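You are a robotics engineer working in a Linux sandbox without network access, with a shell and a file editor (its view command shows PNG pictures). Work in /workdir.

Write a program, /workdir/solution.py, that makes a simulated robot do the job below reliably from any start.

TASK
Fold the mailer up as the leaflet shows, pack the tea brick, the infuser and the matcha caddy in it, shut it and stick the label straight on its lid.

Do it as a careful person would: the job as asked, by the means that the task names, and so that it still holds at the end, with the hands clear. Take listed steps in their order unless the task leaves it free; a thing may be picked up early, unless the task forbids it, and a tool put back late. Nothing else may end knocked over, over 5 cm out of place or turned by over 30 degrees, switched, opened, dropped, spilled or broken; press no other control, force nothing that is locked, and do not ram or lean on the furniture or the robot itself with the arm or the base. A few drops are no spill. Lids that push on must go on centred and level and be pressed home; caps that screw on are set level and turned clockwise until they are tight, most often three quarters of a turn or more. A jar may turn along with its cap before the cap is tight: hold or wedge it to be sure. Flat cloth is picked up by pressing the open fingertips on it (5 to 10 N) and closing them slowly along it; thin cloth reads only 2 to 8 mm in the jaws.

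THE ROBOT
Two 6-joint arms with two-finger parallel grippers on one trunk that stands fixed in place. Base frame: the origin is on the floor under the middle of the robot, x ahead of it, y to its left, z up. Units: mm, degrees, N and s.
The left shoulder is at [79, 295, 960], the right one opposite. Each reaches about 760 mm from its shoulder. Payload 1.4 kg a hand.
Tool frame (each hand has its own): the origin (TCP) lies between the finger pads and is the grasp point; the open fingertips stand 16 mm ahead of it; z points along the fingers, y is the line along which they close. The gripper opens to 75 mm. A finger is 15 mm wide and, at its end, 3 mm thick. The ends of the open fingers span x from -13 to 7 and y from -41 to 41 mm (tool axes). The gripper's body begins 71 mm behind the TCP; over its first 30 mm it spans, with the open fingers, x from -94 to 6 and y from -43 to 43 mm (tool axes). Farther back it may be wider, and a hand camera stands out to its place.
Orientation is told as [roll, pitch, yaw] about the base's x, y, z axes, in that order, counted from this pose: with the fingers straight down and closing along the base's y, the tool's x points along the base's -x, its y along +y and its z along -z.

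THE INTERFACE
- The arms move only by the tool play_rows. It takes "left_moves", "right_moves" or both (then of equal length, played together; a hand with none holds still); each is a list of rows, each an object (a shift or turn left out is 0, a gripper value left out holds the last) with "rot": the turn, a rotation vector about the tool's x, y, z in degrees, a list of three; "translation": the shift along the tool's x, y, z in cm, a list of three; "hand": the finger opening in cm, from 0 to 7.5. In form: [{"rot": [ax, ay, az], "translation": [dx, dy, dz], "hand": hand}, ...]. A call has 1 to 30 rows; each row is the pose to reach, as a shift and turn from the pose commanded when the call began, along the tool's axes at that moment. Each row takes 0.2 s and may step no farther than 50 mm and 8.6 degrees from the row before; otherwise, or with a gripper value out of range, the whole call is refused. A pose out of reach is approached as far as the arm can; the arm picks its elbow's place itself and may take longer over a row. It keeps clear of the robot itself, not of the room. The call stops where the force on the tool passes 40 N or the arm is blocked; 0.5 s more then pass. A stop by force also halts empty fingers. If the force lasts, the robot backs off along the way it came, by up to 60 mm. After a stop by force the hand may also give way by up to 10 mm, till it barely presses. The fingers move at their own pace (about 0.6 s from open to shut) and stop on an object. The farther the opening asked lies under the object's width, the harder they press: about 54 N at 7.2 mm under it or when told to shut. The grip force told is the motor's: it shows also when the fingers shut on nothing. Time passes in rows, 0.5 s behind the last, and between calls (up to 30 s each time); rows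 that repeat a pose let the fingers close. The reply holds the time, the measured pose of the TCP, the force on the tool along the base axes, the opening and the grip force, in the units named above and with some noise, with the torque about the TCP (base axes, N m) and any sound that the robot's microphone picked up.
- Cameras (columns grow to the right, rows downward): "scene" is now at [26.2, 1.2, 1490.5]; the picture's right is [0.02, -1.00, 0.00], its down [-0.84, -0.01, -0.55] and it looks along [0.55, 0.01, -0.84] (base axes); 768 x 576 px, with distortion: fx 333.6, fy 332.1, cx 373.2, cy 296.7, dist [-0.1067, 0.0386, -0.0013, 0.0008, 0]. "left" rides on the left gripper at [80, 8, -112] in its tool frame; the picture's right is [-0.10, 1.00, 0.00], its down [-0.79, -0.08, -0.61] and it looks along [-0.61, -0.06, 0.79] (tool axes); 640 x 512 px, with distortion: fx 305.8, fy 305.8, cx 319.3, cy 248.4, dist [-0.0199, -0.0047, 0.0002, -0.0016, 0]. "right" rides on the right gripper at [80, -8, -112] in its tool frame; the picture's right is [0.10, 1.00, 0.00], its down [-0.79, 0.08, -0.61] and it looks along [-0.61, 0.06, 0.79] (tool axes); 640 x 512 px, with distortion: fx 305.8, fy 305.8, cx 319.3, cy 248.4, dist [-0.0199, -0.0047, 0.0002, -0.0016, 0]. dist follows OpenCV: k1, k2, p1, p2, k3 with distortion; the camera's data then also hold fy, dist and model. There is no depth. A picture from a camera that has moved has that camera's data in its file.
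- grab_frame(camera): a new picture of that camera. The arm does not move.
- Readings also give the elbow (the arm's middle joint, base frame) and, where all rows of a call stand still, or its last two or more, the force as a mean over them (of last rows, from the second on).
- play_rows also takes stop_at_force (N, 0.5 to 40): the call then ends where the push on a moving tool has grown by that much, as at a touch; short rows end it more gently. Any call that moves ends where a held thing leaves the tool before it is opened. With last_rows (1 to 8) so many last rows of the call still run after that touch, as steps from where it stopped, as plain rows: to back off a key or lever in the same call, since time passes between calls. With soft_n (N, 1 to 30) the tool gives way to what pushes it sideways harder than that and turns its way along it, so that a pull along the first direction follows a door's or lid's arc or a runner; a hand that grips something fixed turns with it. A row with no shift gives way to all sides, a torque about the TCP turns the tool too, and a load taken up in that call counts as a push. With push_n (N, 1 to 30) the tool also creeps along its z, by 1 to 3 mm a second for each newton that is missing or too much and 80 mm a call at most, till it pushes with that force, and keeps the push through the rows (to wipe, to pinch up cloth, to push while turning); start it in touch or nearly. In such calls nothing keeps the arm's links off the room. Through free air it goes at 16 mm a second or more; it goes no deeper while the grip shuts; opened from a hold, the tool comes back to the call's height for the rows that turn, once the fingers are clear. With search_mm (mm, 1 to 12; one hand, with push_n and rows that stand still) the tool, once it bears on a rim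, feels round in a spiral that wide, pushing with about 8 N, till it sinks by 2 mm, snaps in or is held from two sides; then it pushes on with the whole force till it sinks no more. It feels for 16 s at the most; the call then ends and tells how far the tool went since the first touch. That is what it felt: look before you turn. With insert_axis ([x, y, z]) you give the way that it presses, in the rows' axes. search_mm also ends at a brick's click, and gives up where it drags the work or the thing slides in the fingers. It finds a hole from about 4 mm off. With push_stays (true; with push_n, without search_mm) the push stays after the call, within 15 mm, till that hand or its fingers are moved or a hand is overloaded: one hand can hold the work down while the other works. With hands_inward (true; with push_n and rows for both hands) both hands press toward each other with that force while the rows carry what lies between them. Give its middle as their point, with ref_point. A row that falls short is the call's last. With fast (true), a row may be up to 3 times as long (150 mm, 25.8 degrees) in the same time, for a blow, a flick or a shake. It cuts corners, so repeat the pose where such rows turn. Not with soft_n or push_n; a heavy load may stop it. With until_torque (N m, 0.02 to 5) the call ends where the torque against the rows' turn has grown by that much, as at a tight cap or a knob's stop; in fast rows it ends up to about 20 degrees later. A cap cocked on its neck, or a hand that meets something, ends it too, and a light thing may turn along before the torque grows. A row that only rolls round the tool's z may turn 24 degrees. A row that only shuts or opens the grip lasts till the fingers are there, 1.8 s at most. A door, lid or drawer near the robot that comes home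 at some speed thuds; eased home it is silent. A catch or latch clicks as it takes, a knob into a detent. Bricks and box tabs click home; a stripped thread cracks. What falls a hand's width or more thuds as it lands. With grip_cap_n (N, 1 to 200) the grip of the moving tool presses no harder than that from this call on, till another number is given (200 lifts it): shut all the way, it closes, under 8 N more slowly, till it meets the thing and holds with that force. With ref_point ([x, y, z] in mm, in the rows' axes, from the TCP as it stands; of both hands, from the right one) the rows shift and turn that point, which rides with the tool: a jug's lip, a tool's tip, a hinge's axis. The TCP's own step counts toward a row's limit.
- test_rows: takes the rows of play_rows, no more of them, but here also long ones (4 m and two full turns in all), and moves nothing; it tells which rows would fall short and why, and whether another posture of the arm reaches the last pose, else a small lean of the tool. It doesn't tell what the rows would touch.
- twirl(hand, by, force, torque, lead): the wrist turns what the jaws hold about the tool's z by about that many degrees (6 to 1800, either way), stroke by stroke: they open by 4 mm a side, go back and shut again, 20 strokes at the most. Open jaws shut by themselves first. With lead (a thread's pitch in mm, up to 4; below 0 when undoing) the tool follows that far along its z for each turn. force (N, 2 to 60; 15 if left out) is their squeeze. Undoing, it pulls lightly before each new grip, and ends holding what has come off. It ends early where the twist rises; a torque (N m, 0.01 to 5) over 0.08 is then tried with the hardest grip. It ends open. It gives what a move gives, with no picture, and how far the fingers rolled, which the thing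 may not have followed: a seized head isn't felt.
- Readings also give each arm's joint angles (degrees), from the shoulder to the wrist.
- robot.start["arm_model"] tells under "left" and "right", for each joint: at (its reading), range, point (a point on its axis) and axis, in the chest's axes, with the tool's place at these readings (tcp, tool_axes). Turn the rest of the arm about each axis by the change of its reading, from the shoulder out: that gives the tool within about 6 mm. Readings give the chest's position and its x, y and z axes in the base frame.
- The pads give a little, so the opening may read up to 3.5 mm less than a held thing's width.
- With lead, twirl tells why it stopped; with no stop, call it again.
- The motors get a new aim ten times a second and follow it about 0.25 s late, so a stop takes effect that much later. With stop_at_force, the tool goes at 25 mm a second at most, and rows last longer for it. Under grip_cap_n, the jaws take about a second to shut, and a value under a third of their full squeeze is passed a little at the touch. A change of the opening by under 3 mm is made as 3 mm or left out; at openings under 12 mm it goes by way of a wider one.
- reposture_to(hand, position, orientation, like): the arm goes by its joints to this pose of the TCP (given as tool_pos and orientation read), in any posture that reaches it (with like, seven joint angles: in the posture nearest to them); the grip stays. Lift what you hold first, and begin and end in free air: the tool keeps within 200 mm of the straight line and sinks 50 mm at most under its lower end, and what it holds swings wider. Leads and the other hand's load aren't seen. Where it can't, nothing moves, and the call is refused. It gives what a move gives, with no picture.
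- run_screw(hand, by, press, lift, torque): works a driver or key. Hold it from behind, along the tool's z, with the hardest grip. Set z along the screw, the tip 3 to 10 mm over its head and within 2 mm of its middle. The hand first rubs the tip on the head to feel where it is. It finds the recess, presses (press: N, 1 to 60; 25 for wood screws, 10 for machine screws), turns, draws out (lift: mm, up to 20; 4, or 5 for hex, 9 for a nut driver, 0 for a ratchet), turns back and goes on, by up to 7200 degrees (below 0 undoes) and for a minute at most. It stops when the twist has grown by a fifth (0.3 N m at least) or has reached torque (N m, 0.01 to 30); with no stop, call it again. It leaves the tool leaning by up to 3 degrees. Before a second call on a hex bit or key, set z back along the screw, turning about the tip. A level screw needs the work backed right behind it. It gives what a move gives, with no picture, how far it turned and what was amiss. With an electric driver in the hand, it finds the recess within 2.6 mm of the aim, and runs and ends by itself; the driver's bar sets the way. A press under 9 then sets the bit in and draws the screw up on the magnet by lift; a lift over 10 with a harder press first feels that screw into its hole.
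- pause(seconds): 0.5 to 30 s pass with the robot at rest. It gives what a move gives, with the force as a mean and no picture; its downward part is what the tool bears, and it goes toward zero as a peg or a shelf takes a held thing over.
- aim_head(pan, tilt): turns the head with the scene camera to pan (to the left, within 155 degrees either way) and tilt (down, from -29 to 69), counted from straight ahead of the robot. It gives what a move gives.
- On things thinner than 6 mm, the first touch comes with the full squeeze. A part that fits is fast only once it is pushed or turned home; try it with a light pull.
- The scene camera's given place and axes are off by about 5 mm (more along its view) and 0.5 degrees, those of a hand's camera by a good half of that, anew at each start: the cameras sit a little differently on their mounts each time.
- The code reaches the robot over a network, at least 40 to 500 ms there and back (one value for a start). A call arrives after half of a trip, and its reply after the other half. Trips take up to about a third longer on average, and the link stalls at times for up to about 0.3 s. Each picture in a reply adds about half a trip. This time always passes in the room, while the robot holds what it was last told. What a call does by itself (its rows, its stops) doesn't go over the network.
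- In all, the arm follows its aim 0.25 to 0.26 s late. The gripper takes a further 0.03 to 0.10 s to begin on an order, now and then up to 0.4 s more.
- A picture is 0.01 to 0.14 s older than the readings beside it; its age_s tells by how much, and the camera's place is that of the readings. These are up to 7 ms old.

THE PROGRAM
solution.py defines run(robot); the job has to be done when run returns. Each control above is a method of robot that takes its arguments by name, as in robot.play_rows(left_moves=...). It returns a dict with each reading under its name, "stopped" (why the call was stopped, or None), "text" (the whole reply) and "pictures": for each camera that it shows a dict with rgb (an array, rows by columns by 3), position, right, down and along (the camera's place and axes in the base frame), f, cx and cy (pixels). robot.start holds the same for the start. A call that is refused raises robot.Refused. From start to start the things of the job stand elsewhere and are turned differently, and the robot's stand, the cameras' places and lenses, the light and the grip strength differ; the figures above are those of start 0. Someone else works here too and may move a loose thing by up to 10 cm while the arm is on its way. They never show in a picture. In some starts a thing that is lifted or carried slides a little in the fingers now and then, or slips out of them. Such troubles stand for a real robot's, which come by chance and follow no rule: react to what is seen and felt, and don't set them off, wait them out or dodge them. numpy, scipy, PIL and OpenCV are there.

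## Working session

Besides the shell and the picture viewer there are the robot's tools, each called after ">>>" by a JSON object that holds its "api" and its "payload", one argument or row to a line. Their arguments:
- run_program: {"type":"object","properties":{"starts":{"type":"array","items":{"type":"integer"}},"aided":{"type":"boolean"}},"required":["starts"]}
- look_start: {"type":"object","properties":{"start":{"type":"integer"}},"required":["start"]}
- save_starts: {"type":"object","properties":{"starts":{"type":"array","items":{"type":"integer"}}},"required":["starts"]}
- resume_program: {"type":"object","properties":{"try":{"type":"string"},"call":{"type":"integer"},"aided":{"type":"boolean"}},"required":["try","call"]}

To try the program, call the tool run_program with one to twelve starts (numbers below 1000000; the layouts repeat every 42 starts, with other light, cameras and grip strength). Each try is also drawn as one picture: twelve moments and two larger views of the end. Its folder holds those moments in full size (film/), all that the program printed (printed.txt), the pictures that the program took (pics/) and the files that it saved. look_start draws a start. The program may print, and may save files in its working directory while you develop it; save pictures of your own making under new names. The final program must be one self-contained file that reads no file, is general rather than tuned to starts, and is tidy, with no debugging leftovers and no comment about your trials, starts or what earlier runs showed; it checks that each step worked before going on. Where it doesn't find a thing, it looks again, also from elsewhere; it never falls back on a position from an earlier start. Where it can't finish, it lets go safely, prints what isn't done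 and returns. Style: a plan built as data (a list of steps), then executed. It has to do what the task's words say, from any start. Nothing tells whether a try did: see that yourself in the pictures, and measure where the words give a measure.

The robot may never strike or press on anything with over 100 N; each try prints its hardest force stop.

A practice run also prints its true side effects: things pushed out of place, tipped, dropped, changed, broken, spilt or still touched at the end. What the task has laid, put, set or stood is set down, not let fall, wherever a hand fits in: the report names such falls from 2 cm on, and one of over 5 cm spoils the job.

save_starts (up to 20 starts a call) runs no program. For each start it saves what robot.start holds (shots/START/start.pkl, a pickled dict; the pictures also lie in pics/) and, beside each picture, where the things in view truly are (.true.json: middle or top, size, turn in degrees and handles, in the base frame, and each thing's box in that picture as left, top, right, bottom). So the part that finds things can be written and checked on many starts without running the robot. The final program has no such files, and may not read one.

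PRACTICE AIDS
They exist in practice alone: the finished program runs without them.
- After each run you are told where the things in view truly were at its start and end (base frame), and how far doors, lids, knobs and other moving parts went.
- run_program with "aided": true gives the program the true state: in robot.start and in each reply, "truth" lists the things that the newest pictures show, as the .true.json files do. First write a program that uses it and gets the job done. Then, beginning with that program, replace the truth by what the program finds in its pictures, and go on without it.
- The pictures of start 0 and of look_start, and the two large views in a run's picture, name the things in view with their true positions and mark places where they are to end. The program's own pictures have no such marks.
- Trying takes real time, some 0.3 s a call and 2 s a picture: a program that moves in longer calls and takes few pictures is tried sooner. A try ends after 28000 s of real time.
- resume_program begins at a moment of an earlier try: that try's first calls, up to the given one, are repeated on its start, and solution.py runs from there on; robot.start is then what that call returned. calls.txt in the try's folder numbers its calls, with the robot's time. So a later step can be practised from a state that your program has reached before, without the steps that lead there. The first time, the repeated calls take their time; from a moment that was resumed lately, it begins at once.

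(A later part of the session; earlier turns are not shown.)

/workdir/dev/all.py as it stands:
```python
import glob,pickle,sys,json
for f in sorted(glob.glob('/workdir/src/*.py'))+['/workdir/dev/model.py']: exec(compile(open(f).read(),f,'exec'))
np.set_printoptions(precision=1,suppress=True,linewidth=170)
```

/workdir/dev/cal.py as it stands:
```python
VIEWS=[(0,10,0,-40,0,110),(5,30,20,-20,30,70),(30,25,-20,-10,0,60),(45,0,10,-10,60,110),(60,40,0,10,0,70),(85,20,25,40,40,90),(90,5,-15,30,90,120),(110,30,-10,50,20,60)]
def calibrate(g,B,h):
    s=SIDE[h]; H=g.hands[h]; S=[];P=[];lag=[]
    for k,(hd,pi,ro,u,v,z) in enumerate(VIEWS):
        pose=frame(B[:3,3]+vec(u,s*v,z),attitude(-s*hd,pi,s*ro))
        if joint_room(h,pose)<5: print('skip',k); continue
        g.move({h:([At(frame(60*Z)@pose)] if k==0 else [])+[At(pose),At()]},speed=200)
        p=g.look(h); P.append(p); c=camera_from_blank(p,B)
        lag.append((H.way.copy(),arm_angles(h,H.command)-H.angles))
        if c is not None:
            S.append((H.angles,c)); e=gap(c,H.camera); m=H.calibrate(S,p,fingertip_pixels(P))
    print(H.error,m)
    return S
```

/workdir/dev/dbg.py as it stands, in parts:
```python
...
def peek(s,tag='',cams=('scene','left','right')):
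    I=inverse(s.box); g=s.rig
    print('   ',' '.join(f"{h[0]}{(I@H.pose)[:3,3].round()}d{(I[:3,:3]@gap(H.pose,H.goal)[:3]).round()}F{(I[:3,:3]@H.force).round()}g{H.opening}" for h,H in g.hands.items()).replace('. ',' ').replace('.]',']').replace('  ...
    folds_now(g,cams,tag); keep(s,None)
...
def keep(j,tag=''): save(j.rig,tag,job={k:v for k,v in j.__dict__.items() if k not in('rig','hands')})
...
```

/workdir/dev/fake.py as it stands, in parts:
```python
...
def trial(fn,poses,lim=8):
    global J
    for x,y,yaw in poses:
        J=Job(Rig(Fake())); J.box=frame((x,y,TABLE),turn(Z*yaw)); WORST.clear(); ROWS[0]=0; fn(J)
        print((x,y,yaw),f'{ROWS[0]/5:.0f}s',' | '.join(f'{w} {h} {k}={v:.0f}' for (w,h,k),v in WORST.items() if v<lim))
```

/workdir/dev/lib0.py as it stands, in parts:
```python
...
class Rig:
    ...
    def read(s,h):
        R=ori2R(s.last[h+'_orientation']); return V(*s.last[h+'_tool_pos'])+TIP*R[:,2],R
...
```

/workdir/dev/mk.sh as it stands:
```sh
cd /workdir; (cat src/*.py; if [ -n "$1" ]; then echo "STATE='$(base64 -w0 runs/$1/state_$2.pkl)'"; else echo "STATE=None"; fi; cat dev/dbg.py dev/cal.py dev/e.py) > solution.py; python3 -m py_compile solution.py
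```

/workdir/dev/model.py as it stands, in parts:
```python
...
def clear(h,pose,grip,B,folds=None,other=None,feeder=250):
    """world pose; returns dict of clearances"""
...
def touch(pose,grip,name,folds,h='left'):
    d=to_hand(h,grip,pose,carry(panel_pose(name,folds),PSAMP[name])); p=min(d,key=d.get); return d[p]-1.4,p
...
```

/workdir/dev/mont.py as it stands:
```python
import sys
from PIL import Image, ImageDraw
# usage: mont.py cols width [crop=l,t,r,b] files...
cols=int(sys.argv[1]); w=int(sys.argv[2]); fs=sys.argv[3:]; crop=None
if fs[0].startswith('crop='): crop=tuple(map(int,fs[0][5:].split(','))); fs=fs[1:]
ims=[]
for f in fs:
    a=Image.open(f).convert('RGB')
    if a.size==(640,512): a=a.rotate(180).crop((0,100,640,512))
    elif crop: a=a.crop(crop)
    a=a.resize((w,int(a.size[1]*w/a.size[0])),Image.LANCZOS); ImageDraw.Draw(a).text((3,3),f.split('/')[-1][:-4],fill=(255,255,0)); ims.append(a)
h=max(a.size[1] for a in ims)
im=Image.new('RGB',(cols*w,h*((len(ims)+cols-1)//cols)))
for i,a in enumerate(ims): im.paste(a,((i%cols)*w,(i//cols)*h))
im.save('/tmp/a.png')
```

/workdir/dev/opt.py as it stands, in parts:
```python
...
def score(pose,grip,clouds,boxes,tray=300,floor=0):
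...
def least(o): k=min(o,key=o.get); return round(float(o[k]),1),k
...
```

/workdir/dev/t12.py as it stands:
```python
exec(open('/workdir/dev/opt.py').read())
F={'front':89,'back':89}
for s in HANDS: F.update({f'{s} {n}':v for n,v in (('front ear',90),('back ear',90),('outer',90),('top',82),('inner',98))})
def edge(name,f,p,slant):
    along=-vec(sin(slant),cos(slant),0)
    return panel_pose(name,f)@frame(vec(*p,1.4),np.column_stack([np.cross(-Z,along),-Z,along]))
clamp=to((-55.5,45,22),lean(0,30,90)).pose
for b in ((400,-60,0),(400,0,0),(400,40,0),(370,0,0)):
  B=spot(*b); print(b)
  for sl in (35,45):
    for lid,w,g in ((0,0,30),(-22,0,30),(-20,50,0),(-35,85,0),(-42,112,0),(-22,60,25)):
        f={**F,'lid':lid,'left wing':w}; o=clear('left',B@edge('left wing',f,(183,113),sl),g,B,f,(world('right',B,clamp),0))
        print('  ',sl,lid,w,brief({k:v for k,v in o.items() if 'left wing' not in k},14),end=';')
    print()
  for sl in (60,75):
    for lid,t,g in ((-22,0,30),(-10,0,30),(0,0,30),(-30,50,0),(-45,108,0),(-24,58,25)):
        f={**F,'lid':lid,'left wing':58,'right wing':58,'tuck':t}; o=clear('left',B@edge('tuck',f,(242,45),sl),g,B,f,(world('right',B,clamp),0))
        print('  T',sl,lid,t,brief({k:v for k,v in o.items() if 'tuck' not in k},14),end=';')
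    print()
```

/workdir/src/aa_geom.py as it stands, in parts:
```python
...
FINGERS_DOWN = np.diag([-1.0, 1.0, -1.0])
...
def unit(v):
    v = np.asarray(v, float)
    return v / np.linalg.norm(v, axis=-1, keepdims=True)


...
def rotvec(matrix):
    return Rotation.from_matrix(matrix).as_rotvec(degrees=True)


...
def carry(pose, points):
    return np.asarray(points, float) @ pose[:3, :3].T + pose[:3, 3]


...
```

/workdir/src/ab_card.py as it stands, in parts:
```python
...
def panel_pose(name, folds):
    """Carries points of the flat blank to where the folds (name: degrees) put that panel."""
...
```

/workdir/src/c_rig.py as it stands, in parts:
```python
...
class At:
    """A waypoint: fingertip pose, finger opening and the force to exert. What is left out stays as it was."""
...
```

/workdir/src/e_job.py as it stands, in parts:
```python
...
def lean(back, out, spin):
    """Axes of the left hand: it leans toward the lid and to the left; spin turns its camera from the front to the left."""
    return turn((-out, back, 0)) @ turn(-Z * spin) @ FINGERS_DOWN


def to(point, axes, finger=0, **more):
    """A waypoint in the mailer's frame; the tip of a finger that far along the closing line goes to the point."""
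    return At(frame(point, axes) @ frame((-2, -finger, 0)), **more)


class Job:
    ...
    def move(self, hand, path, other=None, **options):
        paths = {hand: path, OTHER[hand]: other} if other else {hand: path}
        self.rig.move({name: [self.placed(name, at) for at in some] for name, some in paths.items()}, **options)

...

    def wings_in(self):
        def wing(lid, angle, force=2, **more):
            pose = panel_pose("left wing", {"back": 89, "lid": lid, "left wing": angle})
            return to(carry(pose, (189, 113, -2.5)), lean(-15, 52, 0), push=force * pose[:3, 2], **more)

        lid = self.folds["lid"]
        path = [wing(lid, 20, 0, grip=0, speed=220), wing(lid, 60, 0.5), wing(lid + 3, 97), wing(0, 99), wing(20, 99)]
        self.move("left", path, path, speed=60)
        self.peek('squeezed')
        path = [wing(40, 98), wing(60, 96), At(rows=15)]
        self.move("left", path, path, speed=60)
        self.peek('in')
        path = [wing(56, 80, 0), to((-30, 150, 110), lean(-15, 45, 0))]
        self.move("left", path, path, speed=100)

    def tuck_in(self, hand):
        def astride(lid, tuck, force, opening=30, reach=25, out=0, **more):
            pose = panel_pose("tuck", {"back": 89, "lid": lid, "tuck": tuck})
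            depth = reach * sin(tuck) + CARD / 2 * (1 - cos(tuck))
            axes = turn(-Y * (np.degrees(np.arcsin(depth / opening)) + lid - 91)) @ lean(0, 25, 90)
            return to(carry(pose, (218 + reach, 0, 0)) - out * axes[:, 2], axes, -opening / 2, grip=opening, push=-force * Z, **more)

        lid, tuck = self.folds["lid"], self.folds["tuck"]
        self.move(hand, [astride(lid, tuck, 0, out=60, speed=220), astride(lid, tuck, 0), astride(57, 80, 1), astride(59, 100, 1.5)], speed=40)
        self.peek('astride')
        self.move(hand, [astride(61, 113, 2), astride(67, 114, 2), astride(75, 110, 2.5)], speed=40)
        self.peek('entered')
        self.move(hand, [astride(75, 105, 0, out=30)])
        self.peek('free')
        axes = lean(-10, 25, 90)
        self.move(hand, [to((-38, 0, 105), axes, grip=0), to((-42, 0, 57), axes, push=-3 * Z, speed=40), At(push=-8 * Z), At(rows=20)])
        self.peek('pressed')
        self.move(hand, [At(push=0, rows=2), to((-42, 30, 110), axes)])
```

>>> {"api": "resume_program", "payload": {
  "try": "056_start1",
  "call": 246,
  "aided": true
}}

```text
start 1: the program ran to its end; ended at 521 s after 48 calls; force stops 0; side effects: none; picture: runs/057_start1/film.png
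truly, at the start (base frame, mm): mailer middle [392.0, -33.0, 741.0], turned -89.0 degrees; tea brick middle [466.0, 345.0, 755.0], turned -75.0 degrees; mailer inside top [396.0, -33.0, 743.0], turned -89.0 degrees; infuser middle [546.0, 365.0, 757.0], turned -79.0 degrees; matcha caddy middle [386.0, 338.0, 757.0], turned -79.0 degrees; label middle [458.0, -340.0, 815.0], turned -92.0 degrees; label feeder middle [498.0, -341.0, 777.0], turned -92.0 degrees; mailer right inner wall middle [396.0, -215.0, 741.0], turned to 0.0 degrees (shut 90.0, open 0.0); mailer right wall top middle [395.0, -185.0, 741.0], turned to 0.0 degrees (shut 90.0, open 0.0); order tray middle [470.0, 349.0, 744.0], turned -79.0 degrees; mailer right front ear middle [313.0, -149.0, 741.0], turned to -0.0 degrees (shut 90.0, open 0.0); mailer right outer wall middle [395.0, -154.0, 741.0], turned to -0.0 degrees (shut 90.0, open 0.0); mailer right back ear middle [476.0, -146.0, 741.0], turned to 0.0 degrees (shut 90.0, open 0.0); mailer front wall middle [309.0, -35.0, 741.0], turned to 0.0 degrees (shut 90.0, open 0.0)
truly, at the end (base frame, mm): mailer middle [372.0, 30.0, 741.0], turned -87.0 degrees; tea brick middle [387.0, -17.0, 752.0], turned 5.0 degrees; mailer inside top [376.0, 30.0, 743.0], turned -87.0 degrees; infuser middle [366.0, 27.0, 754.0], turned -177.0 degrees; matcha caddy middle [368.0, 84.0, 754.0], turned 125.0 degrees; label middle [458.0, -340.0, 815.0], turned -92.0 degrees; label feeder middle [498.0, -341.0, 777.0], turned -92.0 degrees; order tray middle [470.0, 349.0, 744.0], turned -79.0 degrees; mailer left lid wing middle [414.0, 124.0, 854.0], turned to 62.1 degrees (shut 90.0, open 0.0); mailer left wall top middle [366.0, 120.0, 797.0], turned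 to 82.0 degrees (shut 90.0, open 0.0); mailer left outer wall middle [366.0, 123.0, 769.0], turned to 89.5 degrees (shut 90.0, open 0.0); mailer left back ear middle [397.0, 121.0, 767.0], turned to 89.5 degrees (shut 90.0, open 0.0); mailer left inner wall middle [366.0, 116.0, 770.0], turned to 97.2 degrees (shut 90.0, open 0.0); mailer left front ear middle [335.0, 118.0, 768.0], turned to 89.5 degrees (shut 90.0, open 0.0); mailer right lid wing middle [425.0, -59.0, 854.0], turned to 62.4 degrees (shut 90.0, open 0.0); mailer right wall top middle [377.0, -60.0, 797.0], turned to 81.3 degrees (shut 90.0, open 0.0)
truly, parts that move: mailer right inner wall turns from 90 (shut) to 0 (open) degrees: 0 at the start, 0 to 98 on the way, 97.9 at the end; mailer right wall top turns from 90 (shut) to 0 (open) degrees: 0 at the start, 0 to 81.3 on the way, 81.3 at the end; mailer right front ear turns from 90 (shut) to 0 (open) degrees: -0 at the start, -0 to 89.5 on the way, 89.5 at the end; mailer right outer wall turns from 90 (shut) to 0 (open) degrees: -0 at the start, -0 to 89.6 on the way, 89.6 at the end; mailer right back ear turns from 90 (shut) to 0 (open) degrees: 0 at the start, 0 to 89.5 on the way, 89.5 at the end; mailer front wall turns from 90 (shut) to 0 (open) degrees: 0 at the start, 0 to 90.2 on the way, 89.4 at the end; mailer left lid wing turns from 90 (shut) to 0 (open) degrees: 8.8 at the start, 8.8 to 110.2 on the way, 62.1 at the end; mailer left wall top turns from 90 (shut) to 0 (open) degrees: 82 at the start, 82 to 82 on the way, 82 at the end
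```

```bash
cd /workdir && sh dev/l
```

```text
== runs/057_start1
    l[-62 39 28]d[-6 6 -6]F[-2 1 11]g2.6 r[ 69 -110 127]d[-7 3 1]F[ 1 -1 3]g2.0
249 gripped f=90 b=89 l=-17 lfe=90 lbe=90 lo=90 lt=82 li=97 rbe=90 rt=81 rw=12 (392, 31, 741, 2, 0)
    l[-62 39 28]d[-6 6 -6]F[-1 1 11]g2.6 r[ 66 -68 136]d[-1 3 2]F[-4 -4 0]g2.0
252 folded f=90 b=88 l=-28 lo=90 lt=82 li=97 rbe=90 rt=81 rw=111 (392, 31, 741, 2, 0)
258 locate b=90 l=-16 lo=90 lt=82 li=97 lw=9 ro=90 rt=81 ri=98 rw=61 (392, 31, 741, 2, 0)
261 sight f=89 b=89 l=-13 lt=82 li=97 rbe=90 ro=90 rt=81 ri=98 rw=61 (391, 31, 742, 2, 0)
    l[ 66 112 127]d[-4 -1 -1]F[-0 1 4]g2.0 r[-55 -35 30]d[-0 -1 -4]F[-2 -1 12]g2.6
263 gripped f=89 b=89 l=-16 lbe=90 lt=82 lw=12 rfe=90 rbe=90 ro=90 rt=81 ri=98 (391, 31, 741, 2, 0)
    l[ 64 68 136]d[-3 -3 2]F[-4 2 1]g2.0 r[-55 -35 30]d[-0 -1 -4]F[-2 0 11]g2.6
266 folded f=89 b=87 l=-28 lbe=90 lt=82 lw=110 ro=90 rt=81 ri=98 (391, 31, 741, 2, 0)
271 sight f=89 b=89 l=-15 lt=82 li=97 lw=61 rbe=90 ro=90 rt=81 ri=98 rw=61 (391, 31, 741, 2, 0)
    l[ 92 50 183]d[-0 0 0]F[5 0 5]g2.0 r[-55 -35 30]d[-0 -1 -4]F[-1 0 12]g2.6
273 gripped f=89 b=89 l=-18 t=14 li=97 lw=61 ro=90 rt=81 ri=98 rw=61 (391, 31, 741, 2, 0)
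    l[111 51 143]d[-2 1 1]F[-1 3 4]g2.0 r[-55 -35 30]d[-0 -1 -4]F[-1 -0 11]g2.6
275 folded f=89 b=86 l=-40 t=107 li=97 lw=61 rfe=90 ro=90 rt=81 ri=98 (391, 31, 741, 2, 0)
281 locate b=89 l=-20 lbe=90 lo=90 lt=82 li=97 lw=61 ro=90 rt=81 rw=61 (391, 31, 741, 2, 0)
SAVED 283 flaps t=506 real=235
    l[ 7 80 126]d[ 3 -2 4]F[ 5 2 -1]g0.0 r[ 7 -78 129]d[4 4 7]F[ 5 -1 -2]g0.0
287 squeezed b=91 l=-5 t=59 lbe=90 lo=90 lt=82 li=97 lw=88 rt=81 ri=98 rw=93 (373, 30, 741, 3, 0)
    l[-27 81 71]d[-2 -3 0]F[-0 1 2]g0.0 r[-25 -78 73]d[0 5 2]F[ 1 -1 2]g0.0
291 in f=89 b=91 l=-13 lfe=90 lbe=90 lo=90 lt=82 li=97 lw=62 rfe=90 ro=90 rt=81 ri=98 rw=62 (372, 30, 741, 3, 0)
294 locate f=89 b=92 l=-14 lfe=90 lo=90 lt=82 li=97 lw=62 ro=90 rt=81 rw=62 (372, 30, 741, 3, 0)
SAVED 294 wings t=520 real=270
Traceback (most recent call last):
  File "solution.py", line 565, in move
    self.rig.move({name: [self.placed(name, at) for at in some] for name, some in paths.items()}, **options)
    ~~~~~~~~~~~~~^^^^^^^^^^^^^^^^^^^^^^^^^^^^^^^^^^^^^^^^^^^^^^^^^^^^^^^^^^^^^^^^^^^^^^^^^^^^^^^^^^^^^^^^^^^
  File "solution.py", line 470, in move
    self.play({name: some[first:first + 30] for name, some in rows.items()}, options)
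    ~~~~~~~~~^^^^^^^^^^^^^^^^^^^^^^^^^^^^^^^^^^^^^^^^^^^^^^^^^^^^^^^^^^^^^^^^^^^^^^^^
  File "solution.py", line 486, in play
    raise Trouble(f"the {name} hand cannot reach {at.pose[:3, 3].round()}")
<run_path>.Trouble: the left hand cannot reach [450. 160. 918.]
```

```bash
cd /workdir && python3 dev/mont.py 3 520 crop=200,150,560,420 $(ls runs/057_start1/pics/*.png | tail -7 | head -6)
```

```text
(no output)
```

View /tmp/a.png

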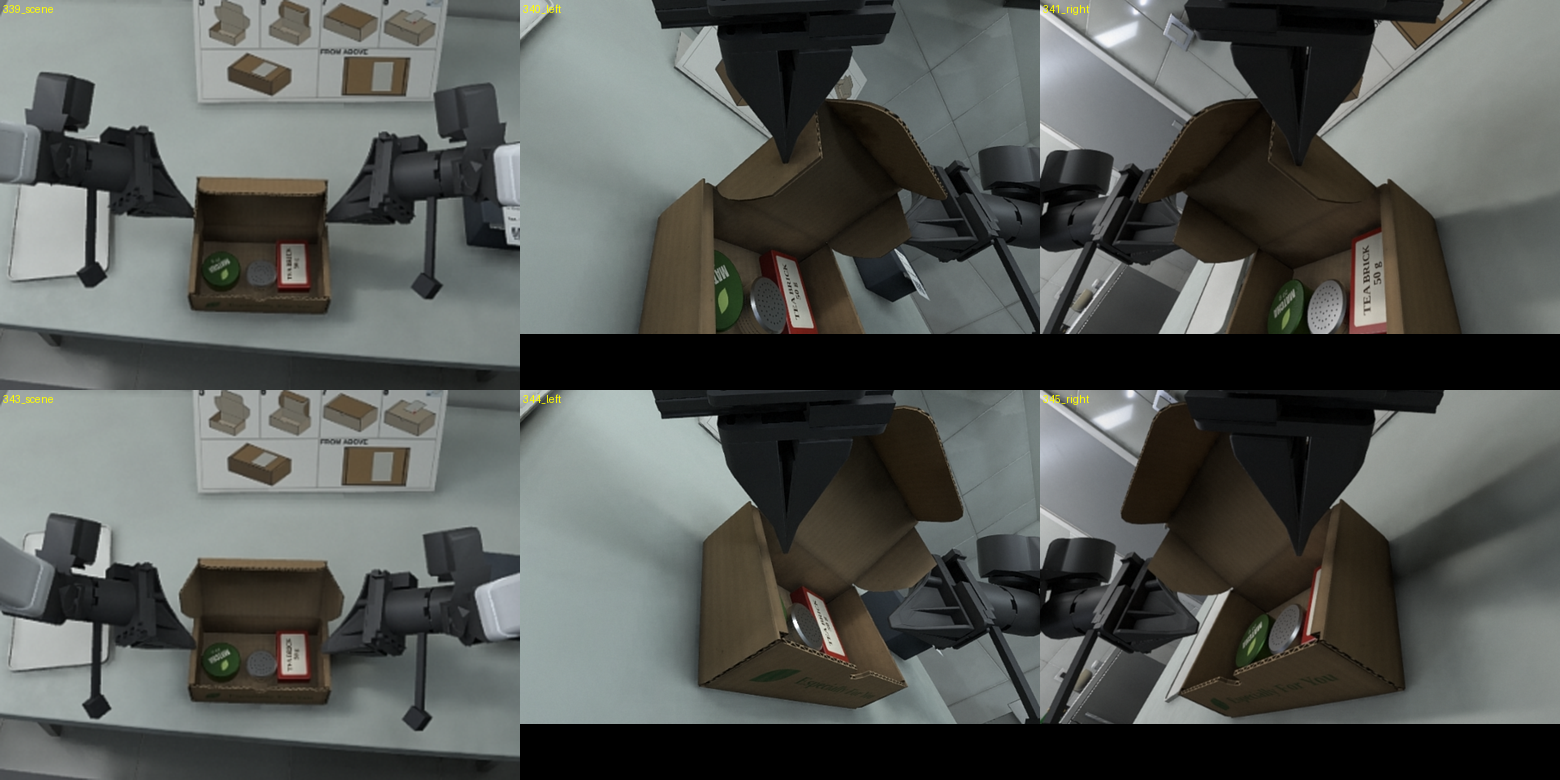

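```bash
cd /workdir && python3 - <<'E'
s=open('/workdir/src/e_job.py').read()
a=s.index("    def wings_in"); b=s.index("    def tuck_in")
s=s[:a]+'''    def wings_in(self):
        def wing(lid, angle, along, out, force=2.5, **more):
            pose = panel_pose("left wing", {"back": 89, "lid": lid, "left wing": angle})
            return to(carry(pose, (110.4 + along, 82.6 + out, -2.5)), lean(-15, 52, 0), push=force * (pose[:3, 2] - 0.7 * Z), **more)

        lid = self.folds["lid"]
        for path in ([wing(lid, 20, 86, 35, 0, grip=0, speed=220), wing(lid, 60, 86, 22, 0.5), wing(lid + 12, 95, 83, 22)],
                     [wing(10, 98, 76, 22)], [wing(25, 98, 72, 22)], [wing(42, 98, 72, 22)], [wing(60, 96, 72, 22), At(rows=15)]):
            self.move("left", path, path, speed=50)
            self.peek('in', ('left', 'right'))
        path = [wing(56, 70, 72, 22, 0), to((-30, 150, 110), lean(-15, 45, 0))]
        self.move("left", path, path, speed=100)

'''+s[b:]
open('/workdir/src/e_job.py','w').write(s)
E
cat > dev/e.py <<'E'
def go(j):
    j.wings_in(); j.locate(); keep(j,'wings')
    if j.folds['lid']>35:
        j.tuck_in('left'); j.locate(); keep(j,'shut'); j.peek()
E
sh dev/mk.sh 057_start1 283
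```

```text
(no output)
```

>>> {"api": "resume_program", "payload": {
  "try": "057_start1",
  "call": 283,
  "aided": true
}}

```text
start 1: the program ran to its end; ended at 524 s after 18 calls; force stops 0; side effects: none; picture: runs/058_start1/film.png
truly, at the start (base frame, mm): mailer middle [392.0, -33.0, 741.0], turned -89.0 degrees; tea brick middle [466.0, 345.0, 755.0], turned -75.0 degrees; mailer inside top [396.0, -33.0, 743.0], turned -89.0 degrees; infuser middle [546.0, 365.0, 757.0], turned -79.0 degrees; matcha caddy middle [386.0, 338.0, 757.0], turned -79.0 degrees; label middle [458.0, -340.0, 815.0], turned -92.0 degrees; label feeder middle [498.0, -341.0, 777.0], turned -92.0 degrees; mailer right inner wall middle [396.0, -215.0, 741.0], turned to 0.0 degrees (shut 90.0, open 0.0); mailer right wall top middle [395.0, -185.0, 741.0], turned to 0.0 degrees (shut 90.0, open 0.0); order tray middle [470.0, 349.0, 744.0], turned -79.0 degrees; mailer right front ear middle [313.0, -149.0, 741.0], turned to -0.0 degrees (shut 90.0, open 0.0); mailer right outer wall middle [395.0, -154.0, 741.0], turned to -0.0 degrees (shut 90.0, open 0.0); mailer right back ear middle [476.0, -146.0, 741.0], turned to 0.0 degrees (shut 90.0, open 0.0); mailer front wall middle [309.0, -35.0, 741.0], turned to 0.0 degrees (shut 90.0, open 0.0)
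truly, at the end (base frame, mm): mailer middle [383.0, 30.0, 741.0], turned -87.0 degrees; tea brick middle [398.0, -17.0, 752.0], turned 5.0 degrees; mailer inside top [387.0, 31.0, 743.0], turned -87.0 degrees; infuser middle [378.0, 27.0, 754.0], turned -177.0 degrees; matcha caddy middle [380.0, 84.0, 754.0], turned 125.0 degrees; label middle [458.0, -340.0, 815.0], turned -92.0 degrees; label feeder middle [498.0, -341.0, 777.0], turned -92.0 degrees; order tray middle [470.0, 349.0, 744.0], turned -79.0 degrees; mailer left lid wing middle [430.0, 124.0, 854.0], turned to 62.1 degrees (shut 90.0, open 0.0); mailer left wall top middle [379.0, 121.0, 797.0], turned to 82.0 degrees (shut 90.0, open 0.0); mailer left outer wall middle [378.0, 124.0, 769.0], turned to 89.5 degrees (shut 90.0, open 0.0); mailer left inner wall middle [379.0, 117.0, 770.0], turned to 97.2 degrees (shut 90.0, open 0.0); mailer left back ear middle [409.0, 122.0, 767.0], turned to 89.5 degrees (shut 90.0, open 0.0); mailer left front ear middle [347.0, 119.0, 768.0], turned to 89.5 degrees (shut 90.0, open 0.0); mailer right lid wing middle [439.0, -58.0, 854.0], turned to 62.4 degrees (shut 90.0, open 0.0); mailer right wall top middle [388.0, -60.0, 797.0], turned to 81.3 degrees (shut 90.0, open 0.0)
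truly, parts that move: mailer right inner wall turns from 90 (shut) to 0 (open) degrees: 0 at the start, 0 to 97.9 on the way, 97.9 at the end; mailer right wall top turns from 90 (shut) to 0 (open) degrees: 0 at the start, 0 to 81.3 on the way, 81.3 at the end; mailer right front ear turns from 90 (shut) to 0 (open) degrees: -0 at the start, -0 to 89.5 on the way, 89.5 at the end; mailer right outer wall turns from 90 (shut) to 0 (open) degrees: -0 at the start, -0 to 89.6 on the way, 89.6 at the end; mailer right back ear turns from 90 (shut) to 0 (open) degrees: 0 at the start, 0 to 89.5 on the way, 89.5 at the end; mailer front wall turns from 90 (shut) to 0 (open) degrees: 0 at the start, 0 to 90.1 on the way, 89.3 at the end; mailer left lid wing turns from 90 (shut) to 0 (open) degrees: 8.8 at the start, 8.8 to 110.2 on the way, 62.1 at the end; mailer left wall top turns from 90 (shut) to 0 (open) degrees: 82 at the start, 82 to 82 on the way, 82 at the end
```

```bash
cd /workdir && sh dev/l
```

```text
== runs/058_start1
    l[ 47 84 137]d[-3 -1 -6]F[ 7 2 -1]g0.0 r[ 47 -84 136]d[-3 1 -6]F[ 6 -1 -1]g0.0
286 in b=90 l=-14 t=60 lbe=90 lt=82 lw=79 rbe=90 ro=90 rt=81 ri=98 rw=80 (389, 31, 741, 3, 0)
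    l[ 25 82 125]d[ 1 -1 -3]F[ 0 2 -0]g0.0 r[ 25 -83 125]d[ 1 1 -4]F[ 5 -0 -1]g0.0
289 in b=91 l=-8 lbe=90 lt=82 li=97 lw=84 rbe=90 ro=90 rt=81 ri=98 rw=86 (386, 31, 741, 3, 0)
    l[ 8 82 112]d[-1 -2 -2]F[ 7 2 -3]g0.0 r[ 8 -82 111]d[-1 2 -3]F[5 1 0]g0.0
292 in f=89 b=91 l=-9 lfe=90 lbe=90 lo=90 lt=82 li=97 lw=86 rfe=90 ro=90 rt=81 ri=98 rw=87 (384, 31, 741, 3, 0)
    l[-9 82 92]d[-4 -2 -5]F[0 1 2]g0.0 r[-10 -82 91]d[-4 2 -6]F[3 0 1]g0.0
295 in f=89 b=90 l=-15 lfe=90 lo=90 lt=82 li=97 lw=62 rfe=90 ro=90 rt=81 ri=98 rw=62 (383, 30, 741, 3, 0)
    l[-21 82 71]d[-6 -3 -4]F[1 2 2]g0.0 r[-19 -84 69]d[-4 1 -5]F[ 0 -1 1]g0.0
298 in f=89 b=90 l=-15 lfe=90 lo=90 lt=82 li=97 lw=62 rfe=90 ro=90 rt=81 ri=98 rw=62 (383, 30, 741, 3, 0)
301 locate f=89 b=90 l=-15 lfe=90 lo=90 lt=82 li=97 lw=62 ro=90 rt=81 rw=62 (383, 30, 741, 3, 0)
SAVED 301 wings t=524 real=39
```

```bash
cd /workdir && python3 - <<'E'
s=open('/workdir/src/e_job.py').read()
a=s.index("    def wings_in"); b=s.index("    def tuck_in")
s=s[:a]+'''    def wings_in(self):
        """On each side one finger holds a wing in, while the other presses the lid down by its tuck flap."""
        def span(lid, wing, tuck=64, off=0, **more):
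            folds = {"back": 89, "lid": lid, "left wing": wing, "tuck": tuck}
            low = carry(panel_pose("left wing", folds), (188, 109, -1))
            high = carry(panel_pose("tuck", folds), (241, 50, 0))
            line = unit(low - high)
            across = unit(np.cross(line, lean(-20 - 0.5 * lid, 50, 0)[:, 2]))
            axes = np.column_stack([across, line, np.cross(across, line)])
            return to(high - off * axes[:, 2], axes, -27, grip=54, push=(0, 0, 0) if off else (0, -2, -1), **more)

        lid = self.folds["lid"]
        for path in ([span(lid, 90, off=70, speed=220), span(lid, 90, off=20, speed=150), span(lid + 8, 97, 61)],
                     [span(10, 98)], [span(25, 98, 66)], [span(42, 98, 68)], [span(58, 96, 70), At(rows=15)]):
            self.move("left", path, path, speed=50)
            self.peek('in', ('left', 'right'))
        path = [span(56, 90, off=70)]
        self.move("left", path, path, speed=100)

'''+s[b:]
open('/workdir/src/e_job.py','w').write(s)
E
python3 - <<'E'
exec(open('/workdir/dev/fake.py').read())
def f(j):
    j.folds={'lid':-20,'back':89}; WATCH.clear(); j.wings_in()
trial(f,[(391,31,2),(400,0,0),(400,-30,-5)],20)
def f(j):
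    j.folds={'lid':50,'back':89,'tuck':60}; WATCH.clear(); j.tuck_in('left')
trial(f,[(391,31,2),(400,0,0),(400,-30,-5)],20)
E
sh dev/mk.sh 057_start1 283
```

```text
(391, 31, 2) 13s wings_in:327 l J4=3 | wings_in:327 r J4=9 | wings_in:327 l J3=14 | wings_in:330 l cmdplate=-8 | wings_in:330 l J4=5 | wings_in:330 l plate=-19 | wings_in:330 r cmdplate=6 | wings_in:330 r J4=9 | wings_in:330 r plate=-3 | wings_in:330 l J3=-2 | wings_in:330 r J3=4
(400, 0, 0) 13s wings_in:327 l J4=8 | wings_in:327 r J4=8 | wings_in:327 l J3=19 | wings_in:327 r J3=19 | wings_in:330 l cmdplate=8 | wings_in:330 l J4=9 | wings_in:330 l plate=-2 | wings_in:330 r cmdplate=8 | wings_in:330 r J4=9 | wings_in:330 r plate=-2 | wings_in:330 l J3=3 | wings_in:330 r J3=3
(400, -30, -5) 13s wings_in:327 l J4=13 | wings_in:327 r J4=2 | wings_in:327 r J3=14 | wings_in:330 l J4=14 | wings_in:330 l plate=18 | wings_in:330 r cmdplate=-9 | wings_in:330 r J4=3 | wings_in:330 r plate=-20 | wings_in:330 l J3=9 | wings_in:330 r J3=-3
(391, 31, 2) 17s 
(400, 0, 0) 18s 
(400, -30, -5) 18s 
```

```bash
cd /workdir && python3 - <<'E'
s=open('dev/t12.py').read().split("for b in")[0]
exec(s)
def span(lid,wing,tuck,back,hi,lo,g):
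    f={**F,"lid": lid, "left wing": wing,"right wing": wing, "tuck": tuck}
    low = carry(panel_pose("left wing", f), (*lo, -1)); high = carry(panel_pose("tuck", f), (*hi, 0))
    line = unit(low - high); across = unit(np.cross(line, lean(back, 50, 0)[:, 2]))
    axes = np.column_stack([across, line, np.cross(across, line)])
    return to(high,axes,-g/2).pose,f,np.linalg.norm(low-high)
for hi,lo,g in (((241,50),(188,109),54),((243,55),(183,109),56),((245,48),(183,107),60)):
  print(hi,lo)
  for lid,t in ((-20,60),(-10,62),(10,64),(25,66),(42,68),(58,70)):
    r=[]
    for back in range(-60,11,10):
        p,f,d=span(lid,97,t,back,hi,lo,g); r.append((least(score(p,g,{},[(400,30,0),(400,-30,0),(390,0,3)])),back))
    print('  ',lid,round(d),sorted(r)[-3:], rotvec(span(lid,97,t,max(r)[1],hi,lo,g)[0][:3,:3]@FINGERS_DOWN), span(lid,97,t,max(r)[1],hi,lo,g)[0][:3,2])
E
```

```text
(241, 50) (188, 109)
   -20 54 [((53.7, 'J6@-30'), -50), ((56.6, 'J6@-30'), -40), ((58.9, 'J5@30'), -30)] [-43.5 -10.2  31.8] [ 0.3 -0.6 -0.7]
   -10 53 [((50.4, 'J5@30'), -20), ((50.6, 'J3@0'), -40), ((56.8, 'J3@0'), -30)] [-46.9 -15.4  25.6] [ 0.4 -0.6 -0.7]
   10 53 [((41.8, 'J5@30'), -10), ((42.2, 'J3@0'), -30), ((46.2, 'J5@30'), -20)] [-52.4 -16.3   7.9] [ 0.3 -0.8 -0.6]
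   25 52 [((40.8, 'J5@30'), 0), ((41.9, 'J5@30'), -10), ((44.6, 'J3@0'), -20)] [-52.5 -21.4  -3.7] [ 0.3 -0.8 -0.5]
   42 51 [((45.1, 'J5@30'), -10), ((45.6, 'J5@30'), 0), ((46.9, 'J5@30'), 10)] [-44.6  -4.3 -26.3] [-0.1 -0.7 -0.7]
   58 51 [((43.4, 'J3@0'), -10), ((52.4, 'J5@30'), 0), ((54.2, 'J5@30'), 10)] [-37.6 -11.9 -34.9] [-0.  -0.6 -0.8]
(243, 55) (183, 109)
   -20 56 [((49.2, 'J3@0'), -50), ((51.9, 'J6@-30'), -40), ((52.9, 'J5@30'), -30)] [-51.3 -10.8  33.9] [ 0.4 -0.7 -0.6]
   -10 55 [((43.5, 'J5@30'), -20), ((43.7, 'J3@0'), -40), ((49.4, 'J3@0'), -30)] [-55.  -16.2  26.8] [ 0.4 -0.7 -0.5]
   10 54 [((33.3, 'J5@30'), -10), ((37.4, 'J3@0'), -30), ((37.6, 'J5@30'), -20)] [-60.5 -17.1   6.4] [ 0.3 -0.8 -0.5]
   25 54 [((33.3, 'J5@30'), 0), ((34.4, 'J4@30'), 10), ((35.2, 'J5@30'), -20)] [-60.2 -22.   -7. ] [ 0.3 -0.9 -0.4]
   42 53 [((37.0, 'J5@30'), -10), ((38.8, 'J5@30'), 0), ((41.3, 'J5@30'), 10)] [-50.1  -5.9 -32.5] [-0.1 -0.8 -0.6]
   58 52 [((43.6, 'J5@30'), -10), ((46.1, 'J5@30'), 0), ((48.8, 'J5@30'), 10)] [-42.2 -14.2 -41.8] [-0.  -0.7 -0.7]
(245, 48) (183, 107)
   -20 60 [((49.8, 'J3@0'), -50), ((54.7, 'J3@0'), -40), ((55.8, 'J5@30'), -30)] [-48.  -13.7  28.4] [ 0.4 -0.7 -0.7]
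   -10 60 [((45.6, 'J3@0'), -40), ((46.9, 'J5@30'), -20), ((52.3, 'J3@0'), -30)] [-51.2 -18.7  21.4] [ 0.4 -0.7 -0.6]
   10 59 [((39.1, 'J5@30'), -10), ((40.2, 'J3@0'), -30), ((42.7, 'J5@30'), -20)] [-55.  -18.9   2.2] [ 0.3 -0.8 -0.5]
   25 58 [((40.4, 'J5@30'), -10), ((40.4, 'J5@30'), 0), ((42.0, 'J5@30'), -20)] [-53.8 -23.8 -10.1] [ 0.3 -0.8 -0.5]
   42 58 [((45.1, 'J5@30'), -10), ((46.4, 'J5@30'), 0), ((48.3, 'J5@30'), 10)] [-43.2  -8.1 -32.1] [-0.1 -0.7 -0.7]
   58 57 [((42.6, 'J3@0'), -10), ((50.6, 'J3@0'), 0), ((56.5, 'J5@30'), 10)] [-35.3 -16.4 -40.1] [ 0.  -0.6 -0.8]
```

```bash
cd /workdir && sed -i 's/lean(-20 - 0.5 \* lid, 50, 0)/lean(0.5 * lid - 27, 50, 0)/; s/(188, 109, -1)/(185, 108, -1)/; s/(241, 50, 0)/(243, 50, 0)/; s/axes, -27, grip=54/axes, -28, grip=56/' src/e_job.py && sh dev/mk.sh 057_start1 283
```

```text
(no output)
```

>>> {"api": "resume_program", "payload": {
  "try": "057_start1",
  "call": 283,
  "aided": true
}}

```text
start 1: the program ran to its end; ended at 523 s after 18 calls; force stops 0; side effects: none; picture: runs/059_start1/film.png
truly, at the start (base frame, mm): mailer middle [392.0, -33.0, 741.0], turned -89.0 degrees; tea brick middle [466.0, 345.0, 755.0], turned -75.0 degrees; mailer inside top [396.0, -33.0, 743.0], turned -89.0 degrees; infuser middle [546.0, 365.0, 757.0], turned -79.0 degrees; matcha caddy middle [386.0, 338.0, 757.0], turned -79.0 degrees; label middle [458.0, -340.0, 815.0], turned -92.0 degrees; label feeder middle [498.0, -341.0, 777.0], turned -92.0 degrees; mailer right inner wall middle [396.0, -215.0, 741.0], turned to 0.0 degrees (shut 90.0, open 0.0); mailer right wall top middle [395.0, -185.0, 741.0], turned to 0.0 degrees (shut 90.0, open 0.0); order tray middle [470.0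, 349.0, 744.0], turned -79.0 degrees; mailer right front ear middle [313.0, -149.0, 741.0], turned to -0.0 degrees (shut 90.0, open 0.0); mailer right outer wall middle [395.0, -154.0, 741.0], turned to -0.0 degrees (shut 90.0, open 0.0); mailer right back ear middle [476.0, -146.0, 741.0], turned to 0.0 degrees (shut 90.0, open 0.0); mailer front wall middle [309.0, -35.0, 741.0], turned to 0.0 degrees (shut 90.0, open 0.0)
truly, at the end (base frame, mm): mailer middle [404.0, 30.0, 741.0], turned -89.0 degrees; tea brick middle [416.0, -18.0, 752.0], turned 2.0 degrees; mailer inside top [408.0, 30.0, 743.0], turned -89.0 degrees; infuser middle [398.0, 28.0, 754.0], turned -179.0 degrees; matcha caddy middle [402.0, 84.0, 754.0], turned 122.0 degrees; label middle [458.0, -340.0, 815.0], turned -92.0 degrees; label feeder middle [498.0, -341.0, 777.0], turned -92.0 degrees; order tray middle [470.0, 349.0, 744.0], turned -79.0 degrees; mailer left lid wing middle [463.0, 122.0, 854.0], turned to 62.0 degrees (shut 90.0, open 0.0); mailer left wall top middle [403.0, 120.0, 797.0], turned to 82.0 degrees (shut 90.0, open 0.0); mailer left outer wall middle [403.0, 124.0, 769.0], turned to 89.5 degrees (shut 90.0, open 0.0); mailer left front ear middle [371.0, 120.0, 768.0], turned to 89.5 degrees (shut 90.0, open 0.0); mailer left inner wall middle [403.0, 117.0, 770.0], turned to 97.2 degrees (shut 90.0, open 0.0); mailer left back ear middle [435.0, 121.0, 768.0], turned to 89.5 degrees (shut 90.0, open 0.0); mailer right lid wing middle [465.0, -60.0, 854.0], turned to 62.4 degrees (shut 90.0, open 0.0); mailer right wall top middle [405.0, -60.0, 797.0], turned to 81.3 degrees (shut 90.0, open 0.0)
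truly, parts that move: mailer right inner wall turns from 90 (shut) to 0 (open) degrees: 0 at the start, 0 to 97.9 on the way, 97.9 at the end; mailer right wall top turns from 90 (shut) to 0 (open) degrees: 0 at the start, 0 to 81.3 on the way, 81.3 at the end; mailer right front ear turns from 90 (shut) to 0 (open) degrees: -0 at the start, -0 to 89.5 on the way, 89.5 at the end; mailer right outer wall turns from 90 (shut) to 0 (open) degrees: -0 at the start, -0 to 89.5 on the way, 89.5 at the end; mailer right back ear turns from 90 (shut) to 0 (open) degrees: 0 at the start, 0 to 89.5 on the way, 89.5 at the end; mailer front wall turns from 90 (shut) to 0 (open) degrees: 0 at the start, 0 to 89.4 on the way, 89.4 at the end; mailer left lid wing turns from 90 (shut) to 0 (open) degrees: 60.7 at the start, 60.7 to 69.2 on the way, 62 at the end; mailer left wall top turns from 90 (shut) to 0 (open) degrees: 82 at the start, 82 to 82 on the way, 82 at the end
```

```bash
cd /workdir && sh dev/l
```

```text
== runs/059_start1
    l[ 56 63 156]d[-2 -4 -1]F[-1 1 2]g56.1 r[ 54 -64 158]d[-4 3 1]F[ 0 -1 2]g55.6
286 in b=89 l=-21 t=60 lbe=90 lo=90 lt=82 li=97 lw=62 rbe=90 rt=81 rw=65 (404, 30, 741, 1, 0)
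    l[ 16 65 144]d[-4 -2 -5]F[1 1 3]g56.1 r[ 17 -63 147]d[-3 3 -2]F[2 2 1]g55.4
289 in b=89 l=-20 t=60 lo=90 lt=82 li=97 lw=62 ro=90 rt=81 ri=98 rw=62 (404, 30, 741, 1, 0)
    l[ -5 64 132]d[-3 -3 -3]F[-1 1 -0]g56.1 r[ -5 -63 132]d[-3 4 -3]F[0 0 1]g55.4
292 in f=89 b=89 l=-20 lfe=90 lo=90 lt=82 li=97 lw=62 rfe=90 ro=90 rt=81 ri=98 rw=62 (404, 30, 741, 1, 0)
    l[-25 63 111]d[-3 -3 -2]F[-3 -0 -1]g56.1 r[-26 -63 111]d[-3 3 -3]F[1 0 0]g55.4
295 in f=89 b=89 l=-20 lfe=90 lo=90 lt=82 li=97 lw=62 rfe=90 ro=90 rt=81 ri=98 rw=62 (404, 30, 741, 1, 0)
    l[-39 62 90]d[-4 -4 2]F[ 4 0 -1]g56.1 r[-38 -63 89]d[-3 3 0]F[ 1 0 -2]g55.4
298 in f=89 b=89 lfe=90 lo=90 lt=82 li=97 rfe=90 rbe=90 ro=90 rt=81 ri=98 (404, 30, 741, 1, 0)
301 locate f=89 b=89 l=-20 lfe=90 lbe=90 lo=90 lt=82 li=97 lw=62 rt=81 rw=62 (404, 30, 741, 1, 0)
SAVED 301 wings t=523 real=41
```

```bash
cd /workdir && python3 - <<'E'
s=open('dev/t12.py').read().split("for b in")[0]
exec(s)
def span(lid,wing,tuck,back,hi,lo,g):
    f={**F,"lid": lid, "left wing": wing,"right wing": wing, "tuck": tuck}
    low = carry(panel_pose("left wing", f), (*lo, -1)); high = carry(panel_pose("tuck", f), (*hi, 0))
    line = unit(low - high); across = unit(np.cross(line, lean(back, 50, 0)[:, 2]))
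    axes = np.column_stack([across, line, np.cross(across, line)])
    return to(high,axes,-g/2).pose,f,np.linalg.norm(low-high)
for hi,lo,g in (((243,50),(185,108),56),((243,58),(190,108),48)):
  print(hi,lo)
  for lid,t in ((-20,60),(-10,62),(10,64),(25,66),(42,68),(58,70)):
    r=[]
    for back in range(-30,21,10):
        p,f,d=span(lid,97,t,back,hi,lo,g); n=-panel_pose('tuck',f)[:3,2]
        r.append((back,round(least(score(p,g,{},[(400,30,0),(400,-30,0),(390,0,3)]))[0]),(p[:3,:3].T@n).round(1),round(touch(p,g,'tuck',f)[0]),round(touch(p,g,'left wing',f)[0])))
    print('  ',lid,round(d),*[' '.join(map(str,x))+' |' for x in r])
E
```

```text
(243, 50) (185, 108)
   -20 57 -30 56 [-0.6 -0.8 -0.1] -1 0 | -20 50 [-0.6 -0.8 -0.2] -1 0 | -10 44 [-0.6 -0.8 -0.3] -1 0 | 0 39 [-0.5 -0.8 -0.4] -1 0 | 10 25 [-0.5 -0.8 -0.4] 0 0 | 20 -3 [-0.4 -0.8 -0.5] 0 0 |
   -10 56 -30 54 [-0.6 -0.8 -0.2] -1 1 | -20 48 [-0.6 -0.8 -0.3] -1 1 | -10 42 [-0.5 -0.8 -0.4] -1 1 | 0 38 [-0.5 -0.8 -0.4] 0 1 | 10 27 [-0.4 -0.8 -0.5] 0 1 | 20 1 [-0.3 -0.8 -0.6] 1 1 |
   10 55 -30 40 [-0.5 -0.8 -0.3] -1 2 | -20 43 [-0.5 -0.8 -0.4] 0 2 | -10 39 [-0.4 -0.8 -0.5] 0 2 | 0 37 [-0.3 -0.8 -0.6] 1 2 | 10 31 [-0.2 -0.8 -0.6] 1 2 | 20 10 [-0.2 -0.8 -0.6] 1 2 |
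   25 55 -30 34 [-0.5 -0.8 -0.5] 0 2 | -20 42 [-0.4 -0.8 -0.5] 0 2 | -10 40 [-0.3 -0.8 -0.6] 1 2 | 0 39 [-0.2 -0.8 -0.6] 1 2 | 10 37 [-0.1 -0.8 -0.6] 1 2 | 20 21 [-0.  -0.8 -0.6] 1 1 |
   42 54 -30 30 [-0.3 -0.8 -0.5] 0 3 | -20 39 [-0.2 -0.8 -0.6] 1 3 | -10 44 [-0.2 -0.8 -0.6] 1 3 | 0 45 [-0.1 -0.8 -0.6] 1 2 | 10 47 [ 0.  -0.8 -0.6] 1 0 | 20 37 [ 0.1 -0.8 -0.6] 1 0 |
   58 53 -30 27 [-0.2 -0.8 -0.6] 1 3 | -20 35 [-0.1 -0.8 -0.6] 1 3 | -10 43 [-0.  -0.8 -0.6] 1 2 | 0 52 [ 0.1 -0.8 -0.6] 1 1 | 10 54 [ 0.1 -0.8 -0.6] 1 0 | 20 54 [ 0.2 -0.8 -0.6] 1 -2 |
(243, 58) (190, 108)
   -20 48 -30 53 [-0.6 -0.8 -0.1] -2 1 | -20 47 [-0.6 -0.8 -0.2] -2 1 | -10 41 [-0.6 -0.8 -0.2] -1 1 | 0 36 [-0.5 -0.8 -0.3] 0 2 | 10 29 [-0.5 -0.8 -0.4] 0 2 | 20 2 [-0.4 -0.8 -0.5] 0 2 |
   -10 48 -30 51 [-0.6 -0.8 -0.2] -2 1 | -20 44 [-0.5 -0.8 -0.2] -1 1 | -10 38 [-0.5 -0.8 -0.3] 0 1 | 0 34 [-0.5 -0.8 -0.4] 0 2 | 10 29 [-0.4 -0.8 -0.5] 0 2 | 20 1 [-0.3 -0.8 -0.5] 1 2 |
   10 47 -30 38 [-0.5 -0.8 -0.3] -1 1 | -20 38 [-0.5 -0.8 -0.4] 0 2 | -10 34 [-0.4 -0.8 -0.4] 0 3 | 0 32 [-0.3 -0.8 -0.5] 1 2 | 10 29 [-0.3 -0.8 -0.5] 1 2 | 20 7 [-0.2 -0.8 -0.6] 1 1 |
   25 46 -30 33 [-0.4 -0.8 -0.4] 0 2 | -20 36 [-0.4 -0.8 -0.5] 0 2 | -10 35 [-0.3 -0.8 -0.5] 1 2 | 0 35 [-0.2 -0.8 -0.5] 1 2 | 10 34 [-0.1 -0.8 -0.6] 1 1 | 20 18 [-0.1 -0.8 -0.6] 1 1 |
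   42 46 -30 29 [-0.3 -0.8 -0.5] 1 2 | -20 38 [-0.2 -0.8 -0.5] 1 2 | -10 38 [-0.2 -0.8 -0.6] 1 2 | 0 40 [-0.1 -0.8 -0.6] 1 1 | 10 43 [-0.  -0.8 -0.6] 1 0 | 20 34 [ 0.1 -0.8 -0.6] 1 -1 |
   58 45 -30 27 [-0.2 -0.8 -0.5] 1 2 | -20 35 [-0.1 -0.8 -0.6] 1 2 | -10 44 [-0.  -0.8 -0.6] 1 1 | 0 48 [ 0.  -0.8 -0.6] 1 0 | 10 50 [ 0.1 -0.8 -0.6] 1 0 | 20 53 [ 0.1 -0.8 -0.6] 1 -2 |
```

```bash
cd /workdir && sed -i 's/lean(0.5 \* lid - 27, 50, 0)/lean(-3, 50, 0)/; s/return to(high - off \* axes\[:, 2\], axes, -28/return to(high + off * Y - min(off, 14) * panel_pose("tuck", folds)[:3, 2], axes, -28/; s/off=20, speed=150/off=24, speed=150/' src/e_job.py && sh dev/mk.sh 057_start1 283
```

```text
(no output)
```

>>> {"api": "resume_program", "payload": {
  "try": "057_start1",
  "call": 283,
  "aided": true
}}

```text
start 1: the program ran to its end; ended at 524 s after 18 calls; force stops 0; side effects: none; picture: runs/060_start1/film.png
truly, at the start (base frame, mm): mailer middle [392.0, -33.0, 741.0], turned -89.0 degrees; tea brick middle [466.0, 345.0, 755.0], turned -75.0 degrees; mailer inside top [396.0, -33.0, 743.0], turned -89.0 degrees; infuser middle [546.0, 365.0, 757.0], turned -79.0 degrees; matcha caddy middle [386.0, 338.0, 757.0], turned -79.0 degrees; label middle [458.0, -340.0, 815.0], turned -92.0 degrees; label feeder middle [498.0, -341.0, 777.0], turned -92.0 degrees; mailer right inner wall middle [396.0, -215.0, 741.0], turned to 0.0 degrees (shut 90.0, open 0.0); mailer right wall top middle [395.0, -185.0, 741.0], turned to 0.0 degrees (shut 90.0, open 0.0); order tray middle [470.0, 349.0, 744.0], turned -79.0 degrees; mailer right front ear middle [313.0, -149.0, 741.0], turned to -0.0 degrees (shut 90.0, open 0.0); mailer right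 outer wall middle [395.0, -154.0, 741.0], turned to -0.0 degrees (shut 90.0, open 0.0); mailer right back ear middle [476.0, -146.0, 741.0], turned to 0.0 degrees (shut 90.0, open 0.0); mailer front wall middle [309.0, -35.0, 741.0], turned to 0.0 degrees (shut 90.0, open 0.0)
truly, at the end (base frame, mm): mailer middle [389.0, 27.0, 741.0], turned -87.0 degrees; tea brick middle [402.0, -22.0, 752.0], turned 4.0 degrees; mailer inside top [393.0, 27.0, 743.0], turned -87.0 degrees; infuser middle [381.0, 23.0, 754.0], turned -177.0 degrees; matcha caddy middle [383.0, 81.0, 754.0], turned 125.0 degrees; label middle [458.0, -340.0, 815.0], turned -92.0 degrees; label feeder middle [498.0, -341.0, 777.0], turned -92.0 degrees; order tray middle [470.0, 349.0, 744.0], turned -79.0 degrees; mailer left lid wing middle [406.0, 119.0, 844.0], turned to 62.2 degrees (shut 90.0, open 0.0); mailer left wall top middle [385.0, 117.0, 796.0], turned to 93.2 degrees (shut 90.0, open 0.0); mailer left outer wall middle [385.0, 121.0, 769.0], turned to 89.5 degrees (shut 90.0, open 0.0); mailer left front ear middle [353.0, 116.0, 768.0], turned to 89.5 degrees (shut 90.0, open 0.0); mailer left inner wall middle [385.0, 113.0, 769.0], turned to 86.0 degrees (shut 90.0, open 0.0); mailer left back ear middle [415.0, 119.0, 767.0], turned to 89.5 degrees (shut 90.0, open 0.0); mailer right lid wing middle [415.0, -63.0, 844.0], turned to 62.5 degrees (shut 90.0, open 0.0); mailer right wall top middle [394.0, -63.0, 797.0], turned to 81.3 degrees (shut 90.0, open 0.0)
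truly, parts that move: mailer right inner wall turns from 90 (shut) to 0 (open) degrees: 0 at the start, 0 to 97.9 on the way, 97.9 at the end; mailer right wall top turns from 90 (shut) to 0 (open) degrees: 0 at the start, 0 to 81.3 on the way, 81.3 at the end; mailer right front ear turns from 90 (shut) to 0 (open) degrees: -0 at the start, -0 to 89.5 on the way, 89.5 at the end; mailer right outer wall turns from 90 (shut) to 0 (open) degrees: -0 at the start, -0 to 89.6 on the way, 89.6 at the end; mailer right back ear turns from 90 (shut) to 0 (open) degrees: 0 at the start, 0 to 89.5 on the way, 89.5 at the end; mailer front wall turns from 90 (shut) to 0 (open) degrees: 0 at the start, 0 to 0 on the way, 0 at the end; mailer left lid wing turns from 90 (shut) to 0 (open) degrees: 60.7 at the start, 60.7 to 88.7 on the way, 62.2 at the end; mailer left wall top turns from 90 (shut) to 0 (open) degrees: 82 at the start, 82 to 93.2 on the way, 93.2 at the end
```

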